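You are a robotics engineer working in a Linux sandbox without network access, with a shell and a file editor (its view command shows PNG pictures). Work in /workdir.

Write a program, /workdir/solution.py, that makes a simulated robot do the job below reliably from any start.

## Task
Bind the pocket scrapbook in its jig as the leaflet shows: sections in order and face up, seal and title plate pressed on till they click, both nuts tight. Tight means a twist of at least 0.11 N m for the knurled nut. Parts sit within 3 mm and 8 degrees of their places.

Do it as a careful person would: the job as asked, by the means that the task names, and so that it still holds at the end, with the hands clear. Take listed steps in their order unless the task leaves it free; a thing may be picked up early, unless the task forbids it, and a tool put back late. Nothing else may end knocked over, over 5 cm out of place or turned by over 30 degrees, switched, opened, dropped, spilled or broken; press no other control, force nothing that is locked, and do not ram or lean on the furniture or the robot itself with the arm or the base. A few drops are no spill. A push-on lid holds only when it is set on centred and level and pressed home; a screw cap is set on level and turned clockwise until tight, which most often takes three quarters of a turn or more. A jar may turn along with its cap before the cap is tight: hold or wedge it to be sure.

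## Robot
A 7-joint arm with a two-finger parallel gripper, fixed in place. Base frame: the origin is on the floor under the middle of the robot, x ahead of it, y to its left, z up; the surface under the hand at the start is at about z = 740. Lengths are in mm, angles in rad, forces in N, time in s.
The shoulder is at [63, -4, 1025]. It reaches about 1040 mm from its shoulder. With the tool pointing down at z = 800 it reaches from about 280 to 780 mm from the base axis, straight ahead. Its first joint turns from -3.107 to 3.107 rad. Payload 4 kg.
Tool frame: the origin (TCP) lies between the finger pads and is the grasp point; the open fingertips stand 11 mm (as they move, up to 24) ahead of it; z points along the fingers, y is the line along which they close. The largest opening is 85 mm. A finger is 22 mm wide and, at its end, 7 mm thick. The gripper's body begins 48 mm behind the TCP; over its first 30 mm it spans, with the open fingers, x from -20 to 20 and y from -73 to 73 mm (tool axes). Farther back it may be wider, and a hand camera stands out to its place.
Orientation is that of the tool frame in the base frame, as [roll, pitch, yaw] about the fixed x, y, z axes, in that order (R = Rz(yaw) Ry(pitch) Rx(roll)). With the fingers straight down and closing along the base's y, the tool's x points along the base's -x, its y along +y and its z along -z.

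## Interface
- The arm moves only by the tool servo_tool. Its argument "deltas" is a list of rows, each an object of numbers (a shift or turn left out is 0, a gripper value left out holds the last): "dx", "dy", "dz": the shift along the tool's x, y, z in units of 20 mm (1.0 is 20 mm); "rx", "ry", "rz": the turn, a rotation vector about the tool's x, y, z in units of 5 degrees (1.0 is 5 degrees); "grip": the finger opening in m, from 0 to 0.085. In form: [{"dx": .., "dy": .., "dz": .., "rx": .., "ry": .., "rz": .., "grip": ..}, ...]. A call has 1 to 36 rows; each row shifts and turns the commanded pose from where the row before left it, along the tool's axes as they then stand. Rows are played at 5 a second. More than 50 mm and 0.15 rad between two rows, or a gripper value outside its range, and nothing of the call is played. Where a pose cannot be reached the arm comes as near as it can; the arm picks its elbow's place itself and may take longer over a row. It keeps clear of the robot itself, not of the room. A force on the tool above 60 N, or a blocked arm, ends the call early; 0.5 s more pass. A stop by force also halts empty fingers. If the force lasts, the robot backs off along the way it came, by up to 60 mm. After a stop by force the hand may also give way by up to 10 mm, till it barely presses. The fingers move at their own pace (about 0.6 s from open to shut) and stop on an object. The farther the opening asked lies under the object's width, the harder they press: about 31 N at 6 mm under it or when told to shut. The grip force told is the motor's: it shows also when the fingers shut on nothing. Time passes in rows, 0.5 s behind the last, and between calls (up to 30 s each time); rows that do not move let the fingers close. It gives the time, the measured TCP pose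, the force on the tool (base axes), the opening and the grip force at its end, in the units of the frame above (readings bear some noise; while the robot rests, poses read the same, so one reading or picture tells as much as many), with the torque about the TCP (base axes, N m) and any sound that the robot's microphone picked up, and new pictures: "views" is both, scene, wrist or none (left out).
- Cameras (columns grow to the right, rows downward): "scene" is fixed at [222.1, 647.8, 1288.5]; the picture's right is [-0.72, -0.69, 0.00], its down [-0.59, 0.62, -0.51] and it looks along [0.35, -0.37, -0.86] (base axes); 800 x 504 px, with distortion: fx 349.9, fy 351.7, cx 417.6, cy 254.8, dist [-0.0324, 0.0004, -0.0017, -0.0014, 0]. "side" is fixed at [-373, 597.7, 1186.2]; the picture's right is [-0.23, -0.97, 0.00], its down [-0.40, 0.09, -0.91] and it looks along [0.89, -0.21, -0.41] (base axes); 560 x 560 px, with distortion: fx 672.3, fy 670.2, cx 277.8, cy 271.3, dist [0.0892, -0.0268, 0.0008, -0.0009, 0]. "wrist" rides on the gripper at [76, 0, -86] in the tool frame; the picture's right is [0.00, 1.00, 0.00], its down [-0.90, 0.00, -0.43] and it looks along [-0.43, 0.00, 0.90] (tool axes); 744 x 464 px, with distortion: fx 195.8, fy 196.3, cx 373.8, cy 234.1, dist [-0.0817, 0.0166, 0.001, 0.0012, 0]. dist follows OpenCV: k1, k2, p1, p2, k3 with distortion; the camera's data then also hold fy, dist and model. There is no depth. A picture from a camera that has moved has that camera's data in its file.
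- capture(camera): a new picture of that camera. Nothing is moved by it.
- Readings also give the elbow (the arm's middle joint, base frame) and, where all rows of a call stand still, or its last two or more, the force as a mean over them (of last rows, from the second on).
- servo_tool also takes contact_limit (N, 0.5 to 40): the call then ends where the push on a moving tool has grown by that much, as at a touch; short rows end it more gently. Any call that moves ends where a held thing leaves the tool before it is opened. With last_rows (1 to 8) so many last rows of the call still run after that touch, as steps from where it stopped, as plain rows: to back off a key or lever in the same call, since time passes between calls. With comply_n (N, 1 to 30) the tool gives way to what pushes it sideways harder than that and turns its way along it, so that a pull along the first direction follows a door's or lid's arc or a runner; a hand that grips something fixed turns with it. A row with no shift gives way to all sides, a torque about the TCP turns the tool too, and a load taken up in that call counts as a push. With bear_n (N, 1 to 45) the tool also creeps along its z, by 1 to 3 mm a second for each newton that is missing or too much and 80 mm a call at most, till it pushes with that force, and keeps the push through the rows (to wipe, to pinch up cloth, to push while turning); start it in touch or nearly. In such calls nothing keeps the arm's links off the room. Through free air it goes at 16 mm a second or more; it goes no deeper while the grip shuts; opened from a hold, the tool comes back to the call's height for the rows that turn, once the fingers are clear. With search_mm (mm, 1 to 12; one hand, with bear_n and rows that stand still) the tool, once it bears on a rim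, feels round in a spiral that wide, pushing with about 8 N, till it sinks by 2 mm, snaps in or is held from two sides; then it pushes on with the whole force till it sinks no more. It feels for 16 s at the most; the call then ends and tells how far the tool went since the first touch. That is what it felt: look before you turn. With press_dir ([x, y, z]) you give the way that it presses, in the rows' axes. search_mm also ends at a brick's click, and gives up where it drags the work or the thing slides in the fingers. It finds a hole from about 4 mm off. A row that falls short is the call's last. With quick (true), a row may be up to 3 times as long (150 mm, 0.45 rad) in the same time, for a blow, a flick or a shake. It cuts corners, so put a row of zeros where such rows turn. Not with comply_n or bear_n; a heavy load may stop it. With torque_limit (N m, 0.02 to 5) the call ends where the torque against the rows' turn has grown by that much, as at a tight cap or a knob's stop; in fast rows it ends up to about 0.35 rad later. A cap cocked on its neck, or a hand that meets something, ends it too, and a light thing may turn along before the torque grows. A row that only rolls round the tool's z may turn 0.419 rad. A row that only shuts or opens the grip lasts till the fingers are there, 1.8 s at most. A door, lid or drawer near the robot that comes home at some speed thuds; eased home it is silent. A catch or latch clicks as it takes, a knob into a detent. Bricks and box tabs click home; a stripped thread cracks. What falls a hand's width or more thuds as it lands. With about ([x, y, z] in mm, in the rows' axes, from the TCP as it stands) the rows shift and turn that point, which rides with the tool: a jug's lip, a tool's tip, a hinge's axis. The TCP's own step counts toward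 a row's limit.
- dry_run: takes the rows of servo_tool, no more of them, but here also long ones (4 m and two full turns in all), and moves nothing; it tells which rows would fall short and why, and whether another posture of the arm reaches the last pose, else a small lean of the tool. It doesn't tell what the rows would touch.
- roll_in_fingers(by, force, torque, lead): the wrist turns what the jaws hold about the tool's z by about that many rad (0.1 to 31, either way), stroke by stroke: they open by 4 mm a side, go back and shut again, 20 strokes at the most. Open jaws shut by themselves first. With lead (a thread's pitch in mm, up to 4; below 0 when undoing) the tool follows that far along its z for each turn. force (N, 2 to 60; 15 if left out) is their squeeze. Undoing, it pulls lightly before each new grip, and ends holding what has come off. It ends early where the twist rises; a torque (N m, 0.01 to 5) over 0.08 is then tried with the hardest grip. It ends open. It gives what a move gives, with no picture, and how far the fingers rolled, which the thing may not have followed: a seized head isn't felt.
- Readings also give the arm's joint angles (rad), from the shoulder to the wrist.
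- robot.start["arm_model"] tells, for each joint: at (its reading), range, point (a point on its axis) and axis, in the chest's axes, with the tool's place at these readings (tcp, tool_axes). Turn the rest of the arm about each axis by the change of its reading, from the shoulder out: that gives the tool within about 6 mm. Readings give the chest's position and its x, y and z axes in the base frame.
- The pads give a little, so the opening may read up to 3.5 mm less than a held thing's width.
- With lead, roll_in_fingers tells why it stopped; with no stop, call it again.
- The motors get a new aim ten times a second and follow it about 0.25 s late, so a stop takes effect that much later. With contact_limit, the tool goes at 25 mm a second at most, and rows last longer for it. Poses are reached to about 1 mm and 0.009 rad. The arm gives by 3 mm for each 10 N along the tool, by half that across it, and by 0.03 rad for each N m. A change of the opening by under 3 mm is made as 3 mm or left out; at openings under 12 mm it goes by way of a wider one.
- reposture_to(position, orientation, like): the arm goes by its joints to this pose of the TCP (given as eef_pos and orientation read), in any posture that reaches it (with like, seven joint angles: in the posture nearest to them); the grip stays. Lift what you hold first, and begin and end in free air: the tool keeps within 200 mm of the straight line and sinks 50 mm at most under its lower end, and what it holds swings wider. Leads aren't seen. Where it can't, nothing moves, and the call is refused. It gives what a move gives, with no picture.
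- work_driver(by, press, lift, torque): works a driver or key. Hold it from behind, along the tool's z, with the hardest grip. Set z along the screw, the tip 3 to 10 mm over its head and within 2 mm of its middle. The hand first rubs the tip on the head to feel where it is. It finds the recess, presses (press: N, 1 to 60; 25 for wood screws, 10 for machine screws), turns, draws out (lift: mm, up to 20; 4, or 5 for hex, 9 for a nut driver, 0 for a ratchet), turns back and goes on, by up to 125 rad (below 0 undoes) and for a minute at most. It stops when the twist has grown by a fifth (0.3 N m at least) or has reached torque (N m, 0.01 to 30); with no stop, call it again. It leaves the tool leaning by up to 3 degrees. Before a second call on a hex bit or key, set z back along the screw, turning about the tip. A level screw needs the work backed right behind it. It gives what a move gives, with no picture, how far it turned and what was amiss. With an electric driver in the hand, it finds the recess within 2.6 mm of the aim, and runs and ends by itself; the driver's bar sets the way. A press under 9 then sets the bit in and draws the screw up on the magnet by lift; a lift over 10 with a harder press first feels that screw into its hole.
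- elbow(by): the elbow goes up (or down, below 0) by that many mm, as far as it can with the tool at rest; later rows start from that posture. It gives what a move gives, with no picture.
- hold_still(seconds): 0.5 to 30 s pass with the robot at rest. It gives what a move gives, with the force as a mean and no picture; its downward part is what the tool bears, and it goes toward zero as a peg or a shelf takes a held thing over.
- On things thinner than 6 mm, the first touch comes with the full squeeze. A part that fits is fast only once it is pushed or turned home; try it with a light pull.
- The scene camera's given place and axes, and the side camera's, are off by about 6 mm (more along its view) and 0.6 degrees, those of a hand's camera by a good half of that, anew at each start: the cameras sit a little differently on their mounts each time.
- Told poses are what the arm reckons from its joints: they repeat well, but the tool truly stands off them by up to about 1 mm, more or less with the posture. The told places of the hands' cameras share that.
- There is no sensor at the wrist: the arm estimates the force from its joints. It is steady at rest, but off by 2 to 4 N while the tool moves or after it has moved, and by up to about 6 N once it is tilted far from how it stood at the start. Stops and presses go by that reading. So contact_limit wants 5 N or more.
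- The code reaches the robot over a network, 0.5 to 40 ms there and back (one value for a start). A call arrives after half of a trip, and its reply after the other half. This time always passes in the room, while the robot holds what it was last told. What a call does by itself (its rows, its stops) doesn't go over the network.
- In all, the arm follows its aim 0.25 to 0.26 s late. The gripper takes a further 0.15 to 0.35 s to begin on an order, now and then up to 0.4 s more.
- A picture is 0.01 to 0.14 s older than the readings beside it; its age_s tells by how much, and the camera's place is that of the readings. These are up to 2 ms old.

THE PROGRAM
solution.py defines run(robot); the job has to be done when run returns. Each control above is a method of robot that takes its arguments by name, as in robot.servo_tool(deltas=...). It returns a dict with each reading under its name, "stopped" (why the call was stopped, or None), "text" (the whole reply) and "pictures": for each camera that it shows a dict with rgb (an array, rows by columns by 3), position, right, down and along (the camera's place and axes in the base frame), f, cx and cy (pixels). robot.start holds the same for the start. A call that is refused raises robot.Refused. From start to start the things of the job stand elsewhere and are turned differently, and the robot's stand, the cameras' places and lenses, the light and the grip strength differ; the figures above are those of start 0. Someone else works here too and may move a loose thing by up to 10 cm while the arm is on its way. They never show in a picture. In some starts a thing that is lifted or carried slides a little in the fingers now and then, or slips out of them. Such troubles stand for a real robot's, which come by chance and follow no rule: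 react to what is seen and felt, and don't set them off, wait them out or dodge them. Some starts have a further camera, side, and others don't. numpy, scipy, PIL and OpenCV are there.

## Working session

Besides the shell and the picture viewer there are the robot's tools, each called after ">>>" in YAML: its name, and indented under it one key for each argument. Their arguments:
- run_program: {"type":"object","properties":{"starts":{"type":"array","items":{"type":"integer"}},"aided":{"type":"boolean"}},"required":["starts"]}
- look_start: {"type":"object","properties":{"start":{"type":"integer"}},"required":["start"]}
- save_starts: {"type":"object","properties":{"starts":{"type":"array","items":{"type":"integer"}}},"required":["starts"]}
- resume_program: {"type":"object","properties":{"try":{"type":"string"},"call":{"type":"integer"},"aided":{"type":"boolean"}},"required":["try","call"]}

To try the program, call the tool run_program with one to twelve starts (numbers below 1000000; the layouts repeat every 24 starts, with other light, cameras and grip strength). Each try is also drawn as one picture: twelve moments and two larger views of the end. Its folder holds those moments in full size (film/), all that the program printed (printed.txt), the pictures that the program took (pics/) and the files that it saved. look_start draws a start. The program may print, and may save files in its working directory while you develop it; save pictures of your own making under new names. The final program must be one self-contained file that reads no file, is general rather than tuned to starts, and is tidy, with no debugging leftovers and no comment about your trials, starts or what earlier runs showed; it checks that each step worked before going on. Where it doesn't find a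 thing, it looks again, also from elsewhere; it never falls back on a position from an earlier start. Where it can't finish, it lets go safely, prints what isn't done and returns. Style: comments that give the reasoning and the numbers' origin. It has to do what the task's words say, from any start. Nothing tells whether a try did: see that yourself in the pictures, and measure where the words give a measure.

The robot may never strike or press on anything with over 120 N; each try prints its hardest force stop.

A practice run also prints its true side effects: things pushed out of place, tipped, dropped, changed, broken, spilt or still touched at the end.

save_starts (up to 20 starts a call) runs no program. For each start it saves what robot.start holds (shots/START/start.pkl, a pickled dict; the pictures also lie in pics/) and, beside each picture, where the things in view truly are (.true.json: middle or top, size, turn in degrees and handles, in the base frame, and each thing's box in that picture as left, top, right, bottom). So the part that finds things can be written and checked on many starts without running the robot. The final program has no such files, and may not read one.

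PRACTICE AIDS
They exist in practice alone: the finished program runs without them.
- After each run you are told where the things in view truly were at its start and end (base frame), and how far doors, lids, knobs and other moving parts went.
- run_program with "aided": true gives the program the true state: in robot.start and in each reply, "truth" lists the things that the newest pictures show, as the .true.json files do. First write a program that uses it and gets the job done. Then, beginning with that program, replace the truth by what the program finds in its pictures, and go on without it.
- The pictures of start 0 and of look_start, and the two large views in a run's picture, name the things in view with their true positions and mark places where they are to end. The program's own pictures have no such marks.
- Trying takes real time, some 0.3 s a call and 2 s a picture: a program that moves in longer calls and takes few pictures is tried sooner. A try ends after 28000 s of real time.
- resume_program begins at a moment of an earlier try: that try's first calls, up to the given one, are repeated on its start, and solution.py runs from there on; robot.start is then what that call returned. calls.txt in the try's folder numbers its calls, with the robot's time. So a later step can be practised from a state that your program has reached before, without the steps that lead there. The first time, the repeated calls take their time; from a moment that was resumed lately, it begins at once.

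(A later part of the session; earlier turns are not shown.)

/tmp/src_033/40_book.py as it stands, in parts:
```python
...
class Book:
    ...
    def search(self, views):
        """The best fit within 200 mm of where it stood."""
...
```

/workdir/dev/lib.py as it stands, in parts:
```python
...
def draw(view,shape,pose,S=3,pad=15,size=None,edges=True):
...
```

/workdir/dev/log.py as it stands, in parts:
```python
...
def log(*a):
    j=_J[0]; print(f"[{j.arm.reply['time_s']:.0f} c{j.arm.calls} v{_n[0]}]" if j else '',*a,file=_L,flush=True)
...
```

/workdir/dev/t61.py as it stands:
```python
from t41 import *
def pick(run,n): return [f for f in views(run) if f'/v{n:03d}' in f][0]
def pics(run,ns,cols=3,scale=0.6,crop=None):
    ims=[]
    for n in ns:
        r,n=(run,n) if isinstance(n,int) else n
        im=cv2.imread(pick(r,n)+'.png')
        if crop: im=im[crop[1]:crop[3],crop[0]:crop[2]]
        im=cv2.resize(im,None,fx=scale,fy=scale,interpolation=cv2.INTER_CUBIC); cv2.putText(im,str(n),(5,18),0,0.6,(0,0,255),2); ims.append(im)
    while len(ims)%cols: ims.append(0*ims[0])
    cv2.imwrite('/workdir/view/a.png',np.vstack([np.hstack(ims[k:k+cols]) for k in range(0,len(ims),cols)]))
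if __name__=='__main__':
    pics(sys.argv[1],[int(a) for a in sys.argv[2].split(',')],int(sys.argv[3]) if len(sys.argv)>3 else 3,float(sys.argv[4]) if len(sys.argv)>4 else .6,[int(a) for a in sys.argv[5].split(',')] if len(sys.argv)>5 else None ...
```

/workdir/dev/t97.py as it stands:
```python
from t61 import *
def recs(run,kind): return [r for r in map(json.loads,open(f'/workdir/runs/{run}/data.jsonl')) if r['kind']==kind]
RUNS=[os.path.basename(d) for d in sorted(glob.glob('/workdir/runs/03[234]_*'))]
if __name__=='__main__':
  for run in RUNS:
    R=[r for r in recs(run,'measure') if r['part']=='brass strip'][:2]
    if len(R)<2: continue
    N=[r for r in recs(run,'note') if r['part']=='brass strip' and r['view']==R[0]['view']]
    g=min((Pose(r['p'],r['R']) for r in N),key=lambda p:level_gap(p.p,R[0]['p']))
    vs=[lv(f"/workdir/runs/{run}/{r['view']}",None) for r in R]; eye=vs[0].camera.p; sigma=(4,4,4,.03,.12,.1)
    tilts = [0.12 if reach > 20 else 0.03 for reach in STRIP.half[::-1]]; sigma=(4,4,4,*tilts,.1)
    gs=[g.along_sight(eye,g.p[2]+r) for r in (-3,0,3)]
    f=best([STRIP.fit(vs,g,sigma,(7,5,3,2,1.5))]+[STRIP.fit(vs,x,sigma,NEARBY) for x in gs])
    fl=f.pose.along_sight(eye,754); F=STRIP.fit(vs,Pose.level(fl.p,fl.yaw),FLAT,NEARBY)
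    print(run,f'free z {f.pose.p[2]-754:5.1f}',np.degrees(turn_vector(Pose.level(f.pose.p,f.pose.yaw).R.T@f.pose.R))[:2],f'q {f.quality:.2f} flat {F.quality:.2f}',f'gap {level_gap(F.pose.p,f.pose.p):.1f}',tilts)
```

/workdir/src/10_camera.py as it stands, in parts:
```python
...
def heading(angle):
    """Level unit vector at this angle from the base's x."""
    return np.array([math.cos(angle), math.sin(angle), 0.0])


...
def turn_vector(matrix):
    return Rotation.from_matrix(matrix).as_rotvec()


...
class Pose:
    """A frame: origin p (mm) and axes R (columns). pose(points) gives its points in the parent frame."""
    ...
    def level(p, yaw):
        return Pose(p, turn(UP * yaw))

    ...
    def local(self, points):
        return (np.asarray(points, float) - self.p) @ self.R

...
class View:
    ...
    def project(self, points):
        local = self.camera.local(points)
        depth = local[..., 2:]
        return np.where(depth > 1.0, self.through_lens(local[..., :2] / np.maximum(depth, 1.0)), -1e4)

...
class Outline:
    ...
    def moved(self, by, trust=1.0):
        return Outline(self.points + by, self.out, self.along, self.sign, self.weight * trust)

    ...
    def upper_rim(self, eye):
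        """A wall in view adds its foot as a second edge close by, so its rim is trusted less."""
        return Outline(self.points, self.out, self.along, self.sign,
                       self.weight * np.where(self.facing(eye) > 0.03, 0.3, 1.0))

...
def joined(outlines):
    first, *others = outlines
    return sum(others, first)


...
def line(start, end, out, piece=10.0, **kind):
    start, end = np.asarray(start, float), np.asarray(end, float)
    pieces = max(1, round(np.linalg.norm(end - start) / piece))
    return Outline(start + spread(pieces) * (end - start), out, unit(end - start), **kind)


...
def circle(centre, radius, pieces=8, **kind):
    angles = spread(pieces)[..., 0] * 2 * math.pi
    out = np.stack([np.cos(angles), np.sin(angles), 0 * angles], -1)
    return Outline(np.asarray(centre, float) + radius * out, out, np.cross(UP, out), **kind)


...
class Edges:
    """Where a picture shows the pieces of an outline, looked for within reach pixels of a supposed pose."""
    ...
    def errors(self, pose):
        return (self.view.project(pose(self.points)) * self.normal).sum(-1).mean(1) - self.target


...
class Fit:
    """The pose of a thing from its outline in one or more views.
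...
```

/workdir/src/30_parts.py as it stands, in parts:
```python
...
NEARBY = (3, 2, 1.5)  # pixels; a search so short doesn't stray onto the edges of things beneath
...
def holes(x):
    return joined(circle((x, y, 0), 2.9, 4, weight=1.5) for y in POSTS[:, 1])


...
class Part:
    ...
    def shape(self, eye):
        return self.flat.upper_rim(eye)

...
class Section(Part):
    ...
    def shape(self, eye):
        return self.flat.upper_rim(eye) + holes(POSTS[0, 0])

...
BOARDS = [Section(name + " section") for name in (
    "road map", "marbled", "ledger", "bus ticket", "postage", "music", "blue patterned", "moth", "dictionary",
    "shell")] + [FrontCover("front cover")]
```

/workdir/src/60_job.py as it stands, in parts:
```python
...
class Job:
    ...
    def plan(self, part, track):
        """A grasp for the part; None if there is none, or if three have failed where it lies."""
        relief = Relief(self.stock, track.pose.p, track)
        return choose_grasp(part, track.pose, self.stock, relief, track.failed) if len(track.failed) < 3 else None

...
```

View /workdir/view/a.png

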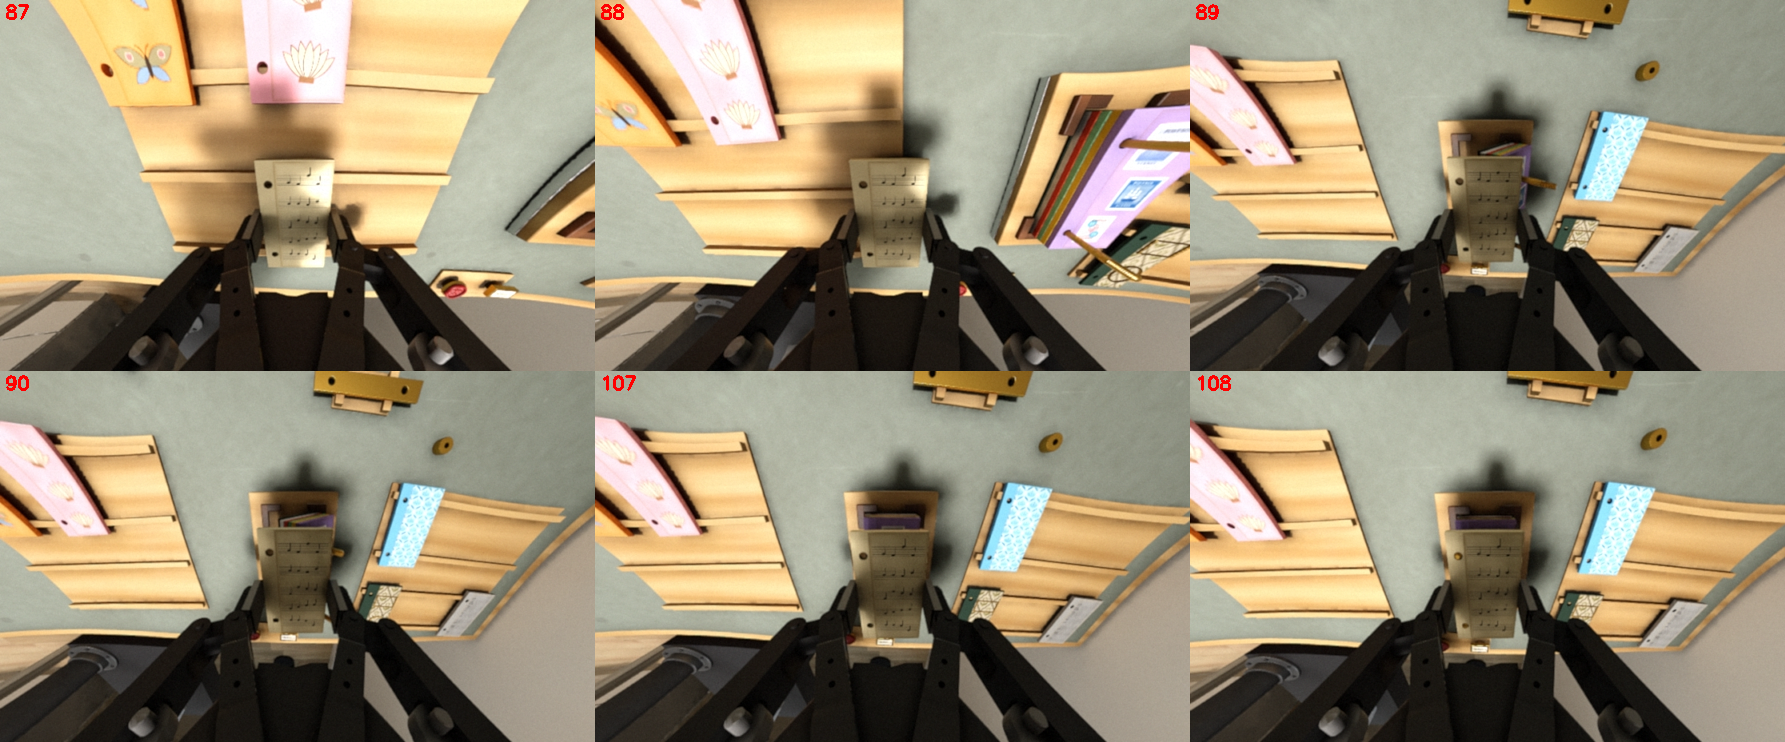

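```bash
cd /workdir && python - <<'E'
import glob,re,numpy as np
for d in sorted(glob.glob('runs/03[2345]_*')):
    prev=None;step=''
    for l in open(d+'/log.txt'):
        if '] ==' in l: step=l.split('==')[1].split('cpu')[0].strip()
        m=re.search(r'hold( MOVED)? \[([^\]]*)\] \[([^\]]*)\]',l)
        if ' grasp ' in l: prev=None
        if m:
            v=np.array((m[2]+' '+m[3]).split(),float)
            if m[1] and prev is not None: print(d[5:],step[-22:].ljust(22),l.split(']')[0][1:].ljust(16),np.round(v-prev,1).tolist())
            prev=v
E
```

```text
032_start146 screw_on_nut           919 c653 v190    [-0.1, 0.1, 2.3, 0.0, 0.0, 0.0]
032_start146 screw_on_nut           969 c670 v192    [-0.1, 0.3, 1.7, 0.0, -0.0, 0.0]
032_start147 lay_back_cover         96 c53 v16       [0.0, 0.0, 0.0, 0.0, 0.0, 0.0]
032_start147 lay_back_cover         111 c67 v18      [0.0, 0.0, 0.0, 0.0, 0.0, 0.0]
032_start147 lay_back_cover         117 c72 v19      [0.0, 0.0, 0.0, 0.0, 0.0, 0.0]
032_start147 lay_back_cover         124 c78 v20      [0.0, 0.0, 0.0, 0.0, 0.0, 0.0]
032_start147 thread postage section 337 c244 v78     [0.4, -0.1, -2.9, -3.3, -0.3, 0.0]
032_start147 screw_on_nut           1035 c612 v181   [-0.0, 0.2, 6.0, -0.0, -0.0, 0.0]
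032_start151 hread road map section 160 c99 v43      [0.1, 0.9, -4.1, -3.9, -0.6, -0.6]
032_start153 screw_on_nut           1018 c620 v187   [-0.0, -0.2, 3.2, 0.0, 0.0, 0.0]
032_start158 thread brass strip     669 c511 v174    [0.8, 0.3, 2.7, 2.7, 0.0, 0.1]
032_start158 screw_on_nut           1018 c622 v197   [0.0, 0.1, 3.6, -0.0, -0.0, 0.0]
032_start162 thread brass strip     644 c500 v164    [-0.4, -1.6, -0.7, 1.5, 0.0, -0.8]
032_start162 thread brass strip     651 c508 v167    [0.2, 0.9, 0.1, -2.1, 0.0, 0.4]
033_start171 thread shell section   462 c356 v116    [0.2, -0.4, -2.7, 0.4, 0.2, -0.2]
033_start173 lay_back_cover         103 c58 v19      [0.0, 0.0, 0.0, 0.0, 0.0, 0.0]
033_start173 lay_back_cover         108 c63 v20      [0.0, 0.0, 0.0, 0.0, 0.0, 0.0]
033_start173 lay_back_cover         114 c69 v21      [1.4, 1.0, 1.8, 0.2, 1.7, -0.4]
033_start173 lay_back_cover         200 c142 v33     [-0.9, 1.8, -6.8, 0.4, 3.1, -1.2]
033_start173 lay_back_cover         211 c152 v34     [0.8, -0.5, -6.3, -0.3, -1.6, 0.1]
033_start173 thread brass strip     764 c594 v172    [-0.9, -1.8, -0.2, 0.3, -0.0, -0.3]
033_start175 ead dictionary section 426 c314 v112    [0.4, 0.4, -4.4, -3.7, -0.8, 0.2]
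033_start176 thread brass strip     646 c507 v160    [0.3, 2.0, -0.3, 0.1, 0.0, -0.3]
033_start178 lay_back_cover         83 c45 v16       [6.0, -1.4, 0.0, 0.5, 0.2, 0.4]
033_start178 lay_back_cover         91 c52 v17       [0.4, 0.1, 3.2, -0.1, -0.0, -0.6]
033_start178 lay_back_cover         98 c59 v18       [-0.0, 0.0, 2.4, 0.0, 0.3, 0.6]
033_start178 lay_back_cover         191 c136 v29     [-0.2, -2.5, 0.3, -0.4, -0.2, 0.0]
033_start178 screw_on_nut           824 c626 v190    [0.0, 0.2, -5.2, 0.0, -0.0, 0.0]
033_start179 lay_back_cover         85 c44 v17       [0.0, 0.0, 0.0, 0.0, 0.0, 0.0]
033_start179 lay_back_cover         90 c49 v18       [0.0, 0.0, 0.0, 0.0, 0.0, 0.0]
033_start179 lay_back_cover         101 c59 v19      [0.0, 0.0, 0.0, 0.0, 0.0, 0.0]
033_start179 lay_back_cover         106 c64 v20      [0.0, 0.0, 0.0, 0.0, 0.0, 0.0]
033_start179 lay_back_cover         111 c69 v21      [0.0, 0.0, 0.0, 0.0, 0.0, 0.0]
033_start186 thread marbled section 189 c126 v52     [-0.2, 0.1, -0.5, -2.0, 0.8, 0.3]
033_start186 thread marbled section 192 c130 v54     [0.4, -0.2, 0.7, 2.0, -0.5, -0.3]
033_start186 ead dictionary section 413 c315 v113    [0.3, 0.2, -3.0, 1.5, -0.5, -0.4]
034_start201 lay_back_cover         74 c37 v16       [-0.9, 1.5, -0.4, 0.1, 0.1, 0.1]
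034_start201 thread front cover     483 c371 v132    [-0.2, 1.5, 2.3, 0.5, -2.5, 0.8]
034_start204 thread front cover     479 c359 v127    [0.4, 3.4, 1.0, -0.5, 0.7, 0.2]
034_start204 thread front cover     492 c373 v132    [-0.3, -2.3, 0.0, 0.8, -1.3, -0.2]
034_start205 lay_back_cover         78 c39 v16       [0.9, -1.7, -0.0, -0.2, 0.0, -0.0]
034_start205 thread brass strip     680 c524 v169    [0.3, -1.6, 6.3, -3.1, 0.1, 0.3]
034_start205 thread brass strip     684 c528 v171    [-0.1, -0.9, 0.1, -2.4, 0.0, 0.1]
034_start205 thread brass strip     693 c537 v172    [-0.3, 1.7, -0.7, -2.9, -0.1, -0.4]
034_start206 thread shell section   441 c340 v116    [-0.1, 0.1, -6.5, -0.3, 0.1, -0.2]
034_start206 press_on title plate   529 c420 v140    [-0.1, -0.0, 4.6, 0.0, -0.1, -0.1]
034_start209 lay_back_cover         79 c43 v16       [0.0, 1.7, -0.6, 0.1, 2.3, 3.9]
034_start209 thread front cover     482 c372 v126    [0.0, 0.9, 1.4, 0.5, -1.4, -0.2]
034_start211 ead dictionary section 465 c341 v117    [0.0, -1.0, -2.1, 3.6, -0.1, 0.2]
034_start212 lay_back_cover         74 c39 v16       [-1.7, -0.1, 0.3, 0.0, 0.0, -0.0]
034_start212 thread front cover     472 c361 v127    [-0.2, -0.7, 1.1, 0.8, -2.4, -0.2]
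034_start214 thread marbled section 197 c130 v55     [0.0, 0.9, 2.9, 1.2, -1.6, -0.6]
035_start216 thread brass strip     585 c458 v152    [0.8, 0.9, 1.8, -1.4, 0.0, -0.7]
035_start218 ead dictionary section 700 c480 v144    [0.1, 0.4, -2.7, -2.8, -0.9, 0.0]
035_start218 press_on seal          820 c589 v177    [0.2, -0.2, 2.0, -0.0, 0.1, -0.2]
035_start221 thread music section   382 c277 v90     [0.2, -0.2, -5.5, 0.1, 0.9, -0.2]
035_start222 screw_on_nut           701 c520 v167    [-0.2, -0.2, 2.3, 0.0, 0.0, 0.0]
035_start223 lay_back_cover         74 c38 v16       [-1.4, 1.0, -0.1, 0.1, 0.0, -0.1]
035_start223 press_on title plate   520 c401 v138    [0.4, 0.0, 1.5, -0.0, 0.2, -0.7]
035_start226 lay_back_cover         104 c59 v22      [-0.1, 2.0, 0.2, -0.2, 1.3, 2.3]
035_start226 thread postage section 358 c257 v91     [0.1, -0.2, -2.0, -1.7, -1.2, -0.1]
035_start226 thread shell section   503 c384 v131    [0.4, 0.2, -3.7, -0.0, -1.5, -0.2]
035_start226 thread shell section   525 c407 v136    [0.4, 1.1, 3.5, -0.7, -1.7, -0.1]
035_start226 thread shell section   532 c415 v139    [-0.9, -1.1, -2.2, -0.6, -0.6, 0.6]
035_start227 lay_back_cover         84 c40 v16       [-1.3, 0.9, -0.4, -0.0, 0.0, -0.2]
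035_start227 thread brass strip     792 c566 v173    [0.7, -0.6, -2.4, 1.1, -0.0, -0.7]
035_start227 thread brass strip     807 c580 v176    [-1.0, 0.9, 1.0, 0.4, -0.0, 0.4]
035_start227 thread brass strip     808 c582 v177    [0.6, -1.6, 0.4, 2.1, -0.0, -0.5]
```

```bash
cd /workdir && sed -n '/== thread front/,/== press_on title/p' runs/035_start221/log.txt | grep -v bookfit | cut -c1-130 | head -34;  sed -n '/== thread shell/,/== press_on title/p' runs/035_start226/log.txt | grep -v "bookfit 1" | cut -c1-130 | awk '!(/hold \[/ && seen[$4$5$6$7]++)' | head -70
```

```text
[588 c458 v143] == thread front cover cpu 69
[593 c462 v145]   locate q 0.68 (132.0,-106.9,752.4 y-6.0 t3.6) from (132.1,-106.6,752.0 y-5.9 t2.9)
[594 c463 v145]  grasp front cover (132.0,-106.9,752.4 y-6.0 t3.6) side 90 lean [0. 0.] roll 50 cover 6.6 open 70 at [0. 0.] doubt
[597 c466 v145]   grip 46 56.2 [1.6, -0.1, 0.5]
[597 c467 v146]   hold [-0.18 -0.95 -0.3 ] [-0.3  -0.77  0.24] sup 0.74 0.77 op 56.2
[606 c472 v148]   hold [-0.18 -0.95 -0.3 ] [-0.3  -0.77  0.24] sup 0.62 0.71 op 56.2
[609 c474 v148]   feel slide_on True above goal 5.5 side [0.14 0.47] F [-0.7, -0.6, -1.2]
[610 c476 v149]   hold [-0.18 -0.95 -0.3 ] [-0.3  -0.77  0.24] sup 0.72 0.79 op 56.2
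[612 c478 v150]   hold [-0.18 -0.95 -0.3 ] [-0.3  -0.77  0.24] sup 0.65 0.74 op 56.2
[616 c481 v150]   feel slide_on True above goal 4.8 side [ 0.44 -0.43] F [-0.1, -1.9, -0.1]
[617 c483 v151]   hold [-0.18 -0.95 -0.3 ] [-0.3  -0.77  0.24] sup 0.72 0.81 op 56.2
[619 c485 v152]   hold [-0.18 -0.95 -0.3 ] [-0.3  -0.77  0.24] sup 0.65 0.74 op 56.2
[621 c487 v152]   offer (1.1, 0, 0) (2.1,1.2,841.1 y89.8 t0.9) goal (1.9,1.3,821.8 y89.7 t0.8)
[623 c488 v152]   feel slide_on True above goal 5.0 side [-0.26  0.12] F [-2.5, -0.8, 0.4]
[624 c490 v153]   hold [-0.18 -0.95 -0.3 ] [-0.3  -0.77  0.24] sup 0.73 0.78 op 56.2
[626 c492 v154]   hold [-0.18 -0.95 -0.3 ] [-0.3  -0.77  0.24] sup 0.74 0.8 op 56.2
[629 c495 v154]   offer (-1.1, 0, 0) (-0.4,1.2,840.3 y89.8 t0.9) goal (-0.3,1.3,821.8 y89.7 t0.8)
[631 c496 v154]   feel slide_on True above goal 4.7 side [ 0.04 -0.19] F [0.4, -0.7, -1.0]
[632 c498 v155]   hold [-0.18 -0.95 -0.3 ] [-0.3  -0.77  0.24] sup 0.78 0.83 op 56.2
[634 c500 v156]   hold [-0.18 -0.95 -0.3 ] [-0.3  -0.77  0.24] sup 0.69 0.75 op 56.2
[636 c502 v156]   offer (0, 1.1, 0) (0.8,2.2,840.3 y89.8 t0.8) goal (0.8,2.4,821.8 y89.7 t0.8)
[638 c503 v156]   feel slide_on True above goal 5.8 side [0.28 0.17] F [-0.6, -0.6, -1.2]
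[639 c505 v157]   hold [-0.18 -0.95 -0.3 ] [-0.3  -0.77  0.24] sup 0.7 0.75 op 56.2
[640 c507 v158]   hold [-0.18 -0.95 -0.3 ] [-0.3  -0.77  0.24] sup 0.72 0.8 op 56.2
[642 c508 v158]   offer (0, -1.1, 0) (0.9,0.3,840.4 y89.8 t0.7) goal (0.7,0.2,821.8 y89.7 t0.8)
[643 c509 v158]   feel slide_on False above goal -0.2 side [-0.21 -0.23] F [-0.3, 0.7, -1.0]
[643 c510 v159]   hold [-0.18 -0.95 -0.3 ] [-0.3  -0.77  0.24] sup 0.64 0.75 op 56.2
[645 c511 v159]   feel slide_on False above goal -0.5 side [-0.11 -0.23] F [-0.4, 0.7, 0.7]
[648 c516 v161]   on_book [ 0.43 -0.28  0.71] [-0.6   4.69 -0.27] sup 0.71 q 0.64
[653 c518 v161]   feel touch True above goal 3.8 side [0.26 0.19] F [-1.1, -1.7, -0.5]
[653 c518 v161]  TOUCH -0.2
[654 c519 v161]   bear 10 (-15.2,1.0,830.9 y89.8 t0.1) [-2.6, -4.7, 10.5] False
[655 c520 v161] == press_on title plate cpu 73
[485 c370 v126] == thread shell section cpu 65
[485 c370 v126]   bookfit 2 [ 0.02 -0.08] -0.0 sup 0.77 shown 0.98
[490 c374 v128]   locate q 0.88 (-212.9,21.0,755.7 y1.1 t0.1) from (-213.0,21.1,755.2 y1.2 t1.3)
[491 c375 v128]  grasp shell section (-212.9,21.0,755.7 y1.1 t0.1) side 90 lean [0. 0.] roll -2 cover 8.9 open 68 at [0. 0.] doubt
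[494 c378 v128]   grip 44 54.1 [-0.9, -0.6, 2.2]
[494 c379 v129]   hold [0.41 0.03 0.43] [ 0.01 -0.02 -0.24] sup 0.92 0.92 op 54.1
[503 c384 v131]   hold MOVED [ 0.76  0.26 -3.26] [-0.03 -1.55 -0.46] sup 0.35 0.94 op 54.1
[511 c391 v131]   feel slide_on True above goal 10.3 side [1.1  1.11] F [-2.3, -0.9, 1.8]
[512 c393 v132]   hold [ 0.76  0.26 -3.26] [-0.03 -1.55 -0.46] sup 0.82 0.9 op 54.4
[518 c398 v133]   feel slide_on True above goal 10.7 side [0.2  0.31] F [-0.1, 0.4, 2.4]
[523 c404 v135]   offer (1.1, 0, 0) (24.8,49.4,844.6 y89.6 t1.5) goal (24.9,49.5,820.0 y89.4 t1.5)
[524 c405 v135]   feel slide_on True above goal 4.6 side [-0.66 -0.  ] F [-1.7, -2.2, 0.0]
[525 c407 v136]   hold MOVED [1.13 1.32 0.26] [-0.7  -3.28 -0.61] sup 0.49 0.89 op 54.1
[527 c409 v137]   hold [1.13 1.32 0.26] [-0.7  -3.28 -0.61] sup 0.81 0.94 op 54.1
[528 c410 v137]   offer (-1.1, 0, 0) (22.5,48.6,841.1 y89.5 t3.5) goal (22.6,48.4,816.5 y89.5 t3.4)
[530 c411 v137]   feel slide_on True above goal 9.7 side [0.5  0.47] F [-2.7, -1.4, 3.2]
[532 c415 v139]   hold MOVED [ 0.22  0.22 -1.89] [-1.3  -3.83 -0.05] sup 0.79 0.94 op 54.1
[536 c418 v139]   offer (0, 1.1, 0) (25.1,50.5,842.0 y88.8 t4.1) goal (24.8,50.4,818.6 y88.9 t4.0)
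[538 c419 v139]   feel slide_on True above goal 6.6 side [-0.03  0.26] F [-0.5, -1.5, 1.5]
[539 c421 v140]   hold [ 0.22  0.22 -1.89] [-1.3  -3.83 -0.05] sup 0.92 0.92 op 54.1
[546 c428 v141]   offer (0, -1.1, 0) (24.6,48.4,842.0 y89.2 t4.0) goal (24.8,48.2,818.6 y88.9 t4.0)
[548 c429 v141]   feel slide_on False above goal 0.1 side [-0.15  0.2 ] F [-1.5, -1.5, 2.1]
[549 c431 v142]   feel slide_on False above goal -0.4 side [-0.35 -0.3 ] F [-2.5, -2.1, 2.2]
[552 c436 v144]   on_book [-0.12 -1.63  1.37] [ 0.25  0.08 -0.3 ] sup 0.8 q 0.77
[552 c436 v144] == thread front cover cpu 69
[552 c436 v144]   bookfit 2 [-0.08 -1.03] -0.2 sup 0.76 shown 0.96
[557 c440 v146]   locate q 0.75 (131.1,-89.7,752.1 y0.8 t4.1) from (131.0,-89.6,752.1 y0.8 t3.2)
[558 c441 v146]  grasp front cover (131.1,-89.7,752.1 y0.8 t4.1) side 90 lean [0. 0.] roll 37 cover 6.0 open 70 at [0. 0.] doubt 6
[562 c443 v146]   feel reach_down True above goal 8.1 side [ 1.06 -1.26] F [-3.3, 0.2, 2.5]
[563 c444 v146]   reach_down True (131.1,-89.7,752.1 y0.8 t4.1) over goal -0.4
[564 c445 v146]   grip 46 56.0 [-2.3, -3.4, 1.0]
[564 c446 v147]   hold [ 0.38 -1.03  0.29] [0.13 0.04 0.54] sup 0.81 0.86 op 56.0
[581 c457 v149]   feel slide_on True above goal 5.7 side [-0.25  0.52] F [-1.5, -0.9, 1.2]
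[591 c467 v151]   feel slide_on True above goal 4.7 side [ 0.05 -0.28] F [-1.6, -1.5, 1.7]
[595 c472 v153]   offer (1.1, 0, 0) (25.1,49.9,841.4 y88.4 t0.4) goal (24.8,49.9,821.8 y88.2 t0.1)
[597 c473 v153]   feel slide_on True above goal 5.1 side [-0.02  0.31] F [-0.7, -0.8, 1.3]
[602 c479 v155]   offer (-1.1, 0, 0) (22.4,49.7,841.0 y88.5 t0.2) goal (22.6,49.9,821.8 y88.2 t0.1)
[604 c480 v155]   feel slide_on True above goal 6.0 side [0.01 0.23] F [-0.6, -1.3, 2.1]
[608 c485 v157]   offer (0, 1.1, 0) (23.8,51.1,840.1 y88.2 t0.1) goal (23.7,51.0,821.8 y88.2 t0.1)
[610 c486 v157]   feel slide_on True above goal 6.1 side [0.25 0.36] F [-1.9, -1.9, 3.5]
[614 c491 v159]   offer (0, -1.1, 0) (23.7,48.8,840.8 y88.2 t0.3) goal (23.7,48.8,821.8 y88.2 t0.1)
[615 c492 v159]   feel slide_on False above goal -0.4 side [-0.46 -0.22] F [-2.7, -1.0, 2.1]
[617 c494 v160]   feel slide_on False above goal 0.3 side [0.14 0.08] F [-1.2, -1.3, 0.8]
[620 c499 v162]   on_book [0.47 0.27 1.79] [-0.12  3.74 -0.33] sup 0.77 q 0.71
[624 c501 v162]   feel touch True above goal 4.0 side [-0.43 -0.07] F [-0.9, -1.4, 3.2]
[624 c501 v162]  TOUCH 0.0
[626 c502 v162]   bear 10 (7.7,49.1,831.4 y88.3 t0.1) [-2.4, -2.2, 9.3] False
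[626 c503 v162] == press_on title plate cpu 72
```

```bash
cd /workdir && cat > dev/t120.py <<'E'
import glob,re,sys,numpy as np,collections
np.set_printoptions(precision=2,suppress=True,linewidth=170)
S=collections.defaultdict(list)
for d in sorted(glob.glob('runs/%s_*'%sys.argv[1])):
    cur=None
    for l in open(d+'/log.txt'):
        if '] ==' in l:
            name=l.split('==')[1].split('cpu')[0].strip(); cur=dict(run=d[5:],bumps=0,hold=None,tilt=None,nudge='',moved=0)
            if name.startswith('thread'): S['section' if 'section' in name else name].append(cur)
        if not cur: continue
        m=re.search(r'hold( MOVED)? \[([^\]]*)\] \[([^\]]*)\]',l)
        if m and cur['hold'] is None: cur['hold']=np.array((m[2]+' '+m[3]).split(),float)
        elif m and m[1] and not cur['bumps']: cur['moved']=1
        if ' grasp ' in l and cur['tilt'] is None: cur['tilt']=float(re.search(r' t([\d.]+)\)',l)[1])
        if 'feel slide_on True' in l: cur['bumps']+=1
        if ' offer (' in l: cur['nudge']=l.split('offer')[1].split(')')[0]
for k,v in S.items():
    H=np.array([c['hold'] for c in v if c['hold'] is not None])
    print(k,len(v),'bumped',sum(c['bumps']>0 for c in v),'median',np.median(H,0),'mad',1.48*np.median(np.abs(H-np.median(H,0)),0))
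    for c in v:
        if c['bumps']: print('   ',c['run'],c['bumps'],c['hold'],'tilt',c['tilt'],'slid' if c['moved'] else '',c['nudge'])
E
python dev/t120.py '03[345]'
```

```text
section 360 bumped 9 median [-0.17 -0.04  0.14 -0.08  0.07 -0.07] mad [0.71 0.41 0.42 0.24 0.3  0.18]
    033_start174 1 [ 0.24 -0.54  0.11 -0.19  0.15  0.02] tilt 0.0  
    034_start201 1 [-1.11 -0.66 -0.84 -0.19  0.32  0.02] tilt 0.1  
    034_start206 3 [-0.04  0.21  0.76 -0.4   0.21  0.15] tilt 0.0 slid  (-1.1, 0, 0
    034_start211 1 [ 0.4  -0.38  0.    0.06  0.24  0.  ] tilt 0.0  
    034_start214 1 [-0.33 -0.81 -1.38  0.29 -0.48 -0.16] tilt 3.6 slid 
    035_start218 3 [-0.81  1.1  -0.07 -0.12  0.05 -0.46] tilt 0.0   (-1.1, 0, 0
    035_start221 6 [-0.2   0.51  0.52 -0.08 -0.24  0.07] tilt 0.1 slid  (0, -1.1, 0
    035_start223 1 [-0.91 -0.74  0.27 -0.15  0.23  0.08] tilt 0.0  
    035_start226 5 [ 0.41  0.03  0.43  0.01 -0.02 -0.24] tilt 0.1 slid  (0, -1.1, 0
thread front cover 35 bumped 7 median [-0.15 -0.66 -0.11  0.   -0.53  0.07] mad [0.68 0.38 0.56 0.44 0.77 0.25]
    033_start168 2 [-0.74 -1.46  0.24  0.34  1.49  0.36] tilt 1.6  
    033_start172 3 [ 0.12  0.23  0.26 -0.41 -0.01  0.2 ] tilt 0.1   (-1.1, 0, 0
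    034_start204 2 [-0.19 -0.21  0.74  0.47  0.01 -0.16] tilt 2.3 slid  (-1.1, 0, 0
    034_start212 4 [-0.85 -0.66 -0.11  0.   -1.56 -0.01] tilt 4.7   (0, -1.1, 0
    035_start219 1 [ 0.52 -1.47 -1.02 -1.15 -1.52  0.25] tilt 2.5  
    035_start221 5 [-0.18 -0.95 -0.3  -0.3  -0.77  0.24] tilt 3.6   (0, -1.1, 0
    035_start226 5 [ 0.38 -1.03  0.29  0.13  0.04  0.54] tilt 4.1   (0, -1.1, 0
thread brass strip 34 bumped 6 median [-0.06  0.08 -0.29  0.04  0.04 -0.03] mad [0.56 0.49 0.62 0.46 0.13 0.34]
    033_start168 5 [ 1.05  0.18  0.07  0.35 -0.23 -0.31] tilt 0.0   (0, -1.1, 0
    033_start179 5 [ 0.5   0.68 -3.51  0.82  0.18  0.31] tilt 0.0   (0, -1.1, 0
    034_start205 3 [-0.5   0.38  0.06  0.42  0.04  0.39] tilt 0.0 slid  (0, 1.1, 0
    034_start212 1 [-0.13  0.87 -0.07 -0.14 -0.2  -0.09] tilt 0.0  
    035_start221 1 [ 0.62  0.08  0.13 -0.29 -0.09 -0.58] tilt 0.0  
    035_start227 4 [ 0.54  0.45 -0.18 -0.07 -0.04  0.11] tilt 0.0 slid  (0, -1.1, 0
```

```bash
cd /workdir/dev && cat mont.py | head -20; cat > t121.py <<'E'
from t97 import *
ims=[]
for run in ['035_start221','035_start226','035_start219','035_start216','034_start212','035_start222']:
    r=[r for r in recs(run,'held') if r['part']=='front cover'][0]
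    v=lv(f"/workdir/runs/{run}/{r['view']}",None); v.rgb=255*(v.rgb.clip(0,255)/255)**0.6
    im=draw(v,BOARDS[-1].shape,Pose(r['p'],r['R']),size=(560,620))
    ims.append(cv2.copyMakeBorder(im,0,620-im.shape[0],0,560-im.shape[1],0))
cv2.imwrite('/workdir/view/a.png',np.vstack([np.hstack(ims[:3]),np.hstack(ims[3:])]))
E
python t121.py
```

```text
import sys,cv2,numpy as np
def mont(files,out,cols=3,w=None,labels=None):
    ims=[cv2.imread(f) if isinstance(f,str) else f for f in files]
    if w: ims=[cv2.resize(i,(w,int(i.shape[0]*w/i.shape[1])),interpolation=cv2.INTER_AREA if w<i.shape[1] else cv2.INTER_CUBIC) for i in ims]
    H=max(i.shape[0] for i in ims);W=max(i.shape[1] for i in ims)
    rows=(len(ims)+cols-1)//cols
    o=np.zeros((rows*H,cols*W,3),np.uint8)
    for k,i in enumerate(ims):
        i=i.copy()
        if labels: cv2.putText(i,str(labels[k]),(4,18),0,0.6,(0,255,255),2)
        o[k//cols*H:k//cols*H+i.shape[0],k%cols*W:k%cols*W+i.shape[1]]=i
    cv2.imwrite(out,o)
if __name__=='__main__':
    mont(sys.argv[4:],sys.argv[1],int(sys.argv[2]),int(sys.argv[3]) or None,[f.split('/')[-1][:-4] for f in sys.argv[4:]])
```

View /workdir/view/a.png

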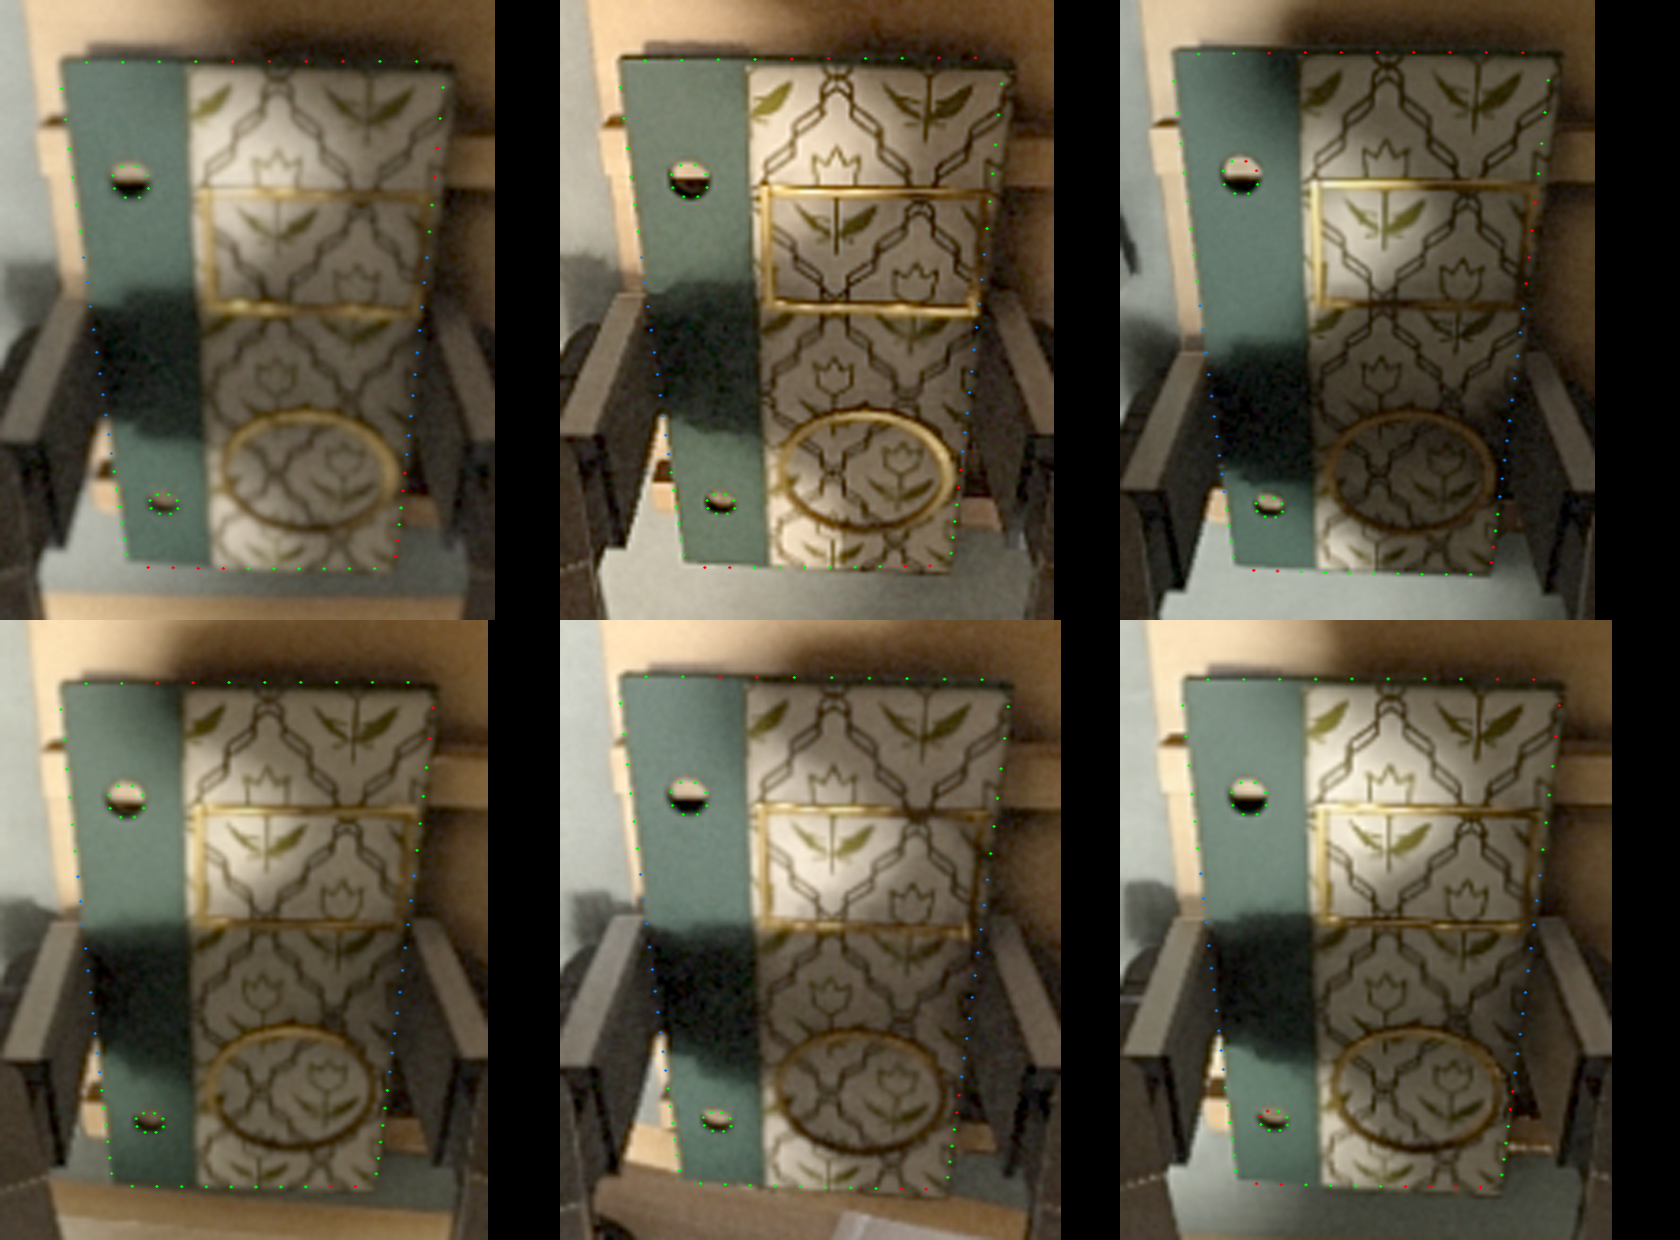

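```bash
cd /workdir/dev && cat > t122.py <<'E'
from t97 import *
RUNS=[os.path.basename(d) for d in sorted(glob.glob('/workdir/runs/03[345]_*'))]
D=[]
for run in RUNS:
    R=[r for r in recs(run,'measure') if r['part']=='front cover'][:2]; H=[r for r in recs(run,'held') if r['part']=='front cover'][:1]
    if len(R)<2 or not H: continue
    D.append((run,[lv(f"/workdir/runs/{run}/{r['view']}",None) for r in R],lv(f"/workdir/runs/{run}/{H[0]['view']}",None),Pose(R[0]['p'],R[0]['R'])))
def mk(dz,x0,x1,hy,wi=1.0):
    X,Y=heading(0),heading(math.pi/2)
    spine=line((-28,-52.5,0),(-28,52.5,0),-X)+joined(line((-26.5,s*54,0),(x0-1.5,s*54,0),s*Y,5) for s in(-1,1))
    paper=line((x1,-52.5,dz),(x1,52.5,dz),X)+joined(line((x0+1.5,s*hy,dz),(x1-1.5,s*hy,dz),s*Y) for s in(-1,1))
    inner=line((x0,-52,dz),(x0,52,dz),-X,sign=-1,weight=wi)
    return lambda eye:(spine+paper).upper_rim(eye)+inner+holes(-19)
if __name__=='__main__':
  def score(*a):
    sh=mk(*a); F=[Fit(vs+[h],sh,p,(2,2,2,.05,.05,.03),NEARBY) for run,vs,h,p in D[::2]]
    return np.mean([f.support for f in F])
  x=[0.8,-9.5,28,54]; bs=score(*x); print(x,bs)
  for it in range(2):
    for k,st in enumerate((.3,.4,.3,.3)):
        for s in(1,-1):
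            while True:
                y=list(x); y[k]+=s*st/(it+1); sc=score(*y)
                if sc<=bs: break
                x,bs=y,sc; print(np.array(x),round(bs,3),flush=True)
E
time python t122.py
```

```text
[0.8, -9.5, 28, 54] 0.71923157725254
[ 0.5 -9.5 28.  54. ] 0.722
[ 0.2 -9.5 28.  54. ] 0.724
[ 0.2 -9.5 27.7 54. ] 0.735
[ 0.2 -9.5 27.4 54. ] 0.741
[ 0.35 -9.5  27.4  54.  ] 0.741
[ 0.35 -9.7  27.4  54.  ] 0.742
[ 0.35 -9.7  27.25 54.  ] 0.743
real	0m10.317s
user	0m9.986s
sys	0m0.375s
```

```bash
cd /workdir/dev && cat > t123.py <<'E'
from t122 import *
X,Y=heading(0),heading(math.pi/2)
G={'spineL':line((-28,-52,0),(-28,52,0),-X),'spineFar':line((-26.5,54,0),(-11,54,0),Y,5),'spineNear':line((-26.5,-54,0),(-11,-54,0),-Y,5),
'papR':line((28,-52,0),(28,52,0),X),'papFar':line((-8,54,0),(26,54,0),Y),'papNear':line((-8,-54,0),(26,-54,0),-Y),'inner':line((-9.5,-52,0),(-9.5,52,0),-X,sign=-1),
'h1':circle((-19,35,0),2.9,4),'h2':circle((-19,-35,0),2.9,4)}
out={k:[] for k in G}; ims=[]
for run,vs,h,p in D:
    if p.tilt>0.001 or abs(p.p[2]-754)>.1: continue
    V=vs+[h]
    if any(p.local(v.camera.p)[1]<0 for v in V[1:]): continue
    sh=lambda eye:G['spineL']+G['spineFar']+G['spineNear']+G['h1']+G['h2']+G['inner'].moved(0,.3)
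    q=Fit(vs,sh,p,(2,2,.01,1e-4,1e-4,.05),NEARBY).pose
    for k,o in G.items():
        row=[]
        for v in V:
            e=Edges(v,o,q,2.5)
            if e.found.sum()<1: row.append(np.nan); continue
            er=e.errors(q); per=((v.project(q(e.points+o.out[e.found]))-v.project(q(e.points)))*e.normal).sum(-1).mean(1)
            row.append(np.median(-er/per))
        out[k].append(row)
    if len(ims)<8: ims+=[(255*(v.plan(q,(34,60),0.2)[0].clip(0,255)/255)**.7)[::-1,:,::-1].astype(np.uint8) for v in V[:2]]
    eyes=[q.local(v.camera.p) for v in V]
print(len(out['h1']),np.array(eyes))
for k,a in out.items(): print(k.ljust(10),np.nanmedian(a,0),np.nanstd(a,0))
cv2.imwrite('/workdir/view/a.png',np.hstack(ims[:4]))
E
python t123.py
```

```text
1 [[ 10.26  44.04 174.2 ]
 [  2.99  79.91 123.86]
 [ -0.01  75.11  98.93]]
spineL     [ 0.03 -0.04  0.75] [0. 0. 0.]
spineFar   [ 0.08 -0.17  0.58] [0. 0. 0.]
spineNear  [-0.12  0.04  0.81] [0. 0. 0.]
papR       [-0.73 -0.4  -0.99] [0. 0. 0.]
papFar     [ 0.44 -0.53 -1.18] [0. 0. 0.]
papNear    [-1.34  0.37  0.99] [0. 0. 0.]
inner      [ 0.07 -0.09  0.59] [0. 0. 0.]
h1         [-0.17  0.1   0.1 ] [0. 0. 0.]
h2         [ 0.15  0.26 -0.13] [0. 0. 0.]
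```

View /workdir/view/a.png

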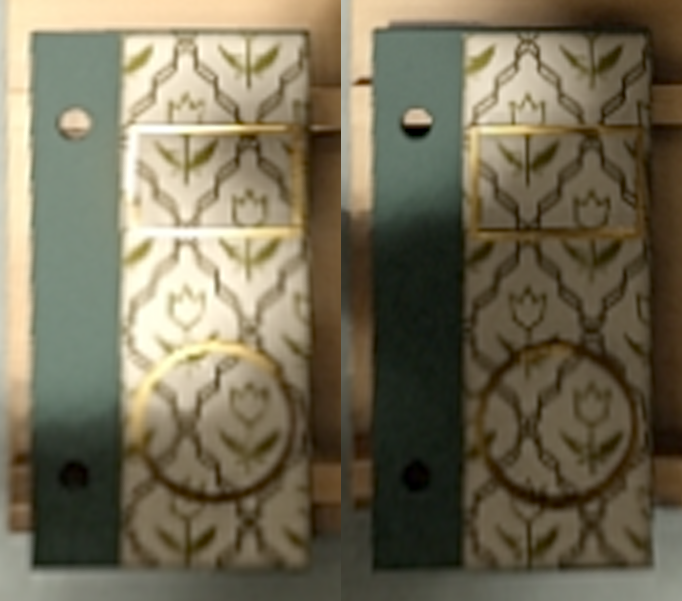

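```bash
cd /workdir/dev && python - <<'E'
from t122 import *
for run,vs,h,p in D: print(run,round(p.p[2],1),np.degrees(turn_vector(Pose.level(p.p,p.yaw).R.T@p.R))[:2],end=' | ')
E
sed -i 's/if p.tilt>0.001 or abs(p.p\[2\]-754)>.1: continue/if abs(turn_vector(Pose.level(p.p,p.yaw).R.T@p.R)[0])>.03 or abs(p.p[2]-754)>2: continue\n    p=Pose.level(p.along_sight(vs[0].camera.p,754).p,p.yaw)/' t123.py; python t123.py
```

```text
033_start168 751.7 [-1.5   0.41] | 033_start170 752.7 [-0.58  3.34] | 033_start171 751.3 [-3.87 -0.57] | 033_start172 753.7 [-0.08 -0.01] | 033_start173 753.2 [-0.6   3.22] | 033_start174 752.9 [-1.02  2.1 ] | 033_start175 752.9 [-0.39  3.82] | 033_start176 752.5 [-0.67  4.49] | 033_start178 753.0 [-0.5  4.6] | 033_start179 753.0 [-0.57  4.6 ] | 033_start191 754.2 [-0.05 -0.02] | 034_start193 752.0 [-0.94  5.57] | 034_start201 750.9 [-1.78  2.64] | 034_start204 753.2 [-0.39  2.31] | 034_start205 753.6 [-0.42  3.38] | 034_start206 753.1 [-0.48  5.19] | 034_start207 753.1 [-0.48  3.98] | 034_start208 752.4 [-0.73  5.25] | 034_start209 752.6 [-0.95  3.01] | 034_start211 752.6 [-0.27  6.25] | 034_start212 752.8 [0.04 4.74] | 034_start213 751.8 [-0.9   8.68] | 034_start214 752.3 [-0.31  3.6 ] | 035_start216 753.1 [-0.29  3.42] | 035_start217 752.0 [-1.12  6.31] | 035_start218 753.0 [-0.28  3.63] | 035_start219 752.5 [-0.59  2.4 ] | 035_start220 754.0 [-0.05  0.  ] | 035_start221 752.4 [-1.45  3.25] | 035_start222 753.3 [-0.29  4.42] | 035_start223 752.4 [-0.71  2.23] | 035_start224 752.2 [-0.58  3.74] | 035_start225 753.3 [-0.03 -0.01] | 035_start226 752.1 [-1.75  3.76] | 035_start227 752.7 [-0.94  5.59] | 28 [[  6.05  45.38 175.96]
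 [  6.19  78.7  127.83]
 [ 12.04  78.04  98.68]]
spineL     [-0.08  0.04 -0.01] [0.18 0.08 0.67]
spineFar   [-0.02  0.56  0.25] [0.16 0.4  0.39]
spineNear  [-0.11  0.16  0.71] [0.17 0.32 0.44]
papR       [-0.68 -0.7  -0.24] [0.19 0.2  0.5 ]
papFar     [ 0.26 -1.01 -0.98] [0.15 0.31 0.45]
papNear    [-0.84 -0.32  0.21] [0.59 0.65 0.64]
inner      [-0.03  0.1  -0.13] [0.18 0.17 0.7 ]
h1         [-0.19  0.14  0.13] [0.22 0.05 0.37]
h2         [ 0.11 -0.71 -0.81] [0.3  0.35 0.57]
```

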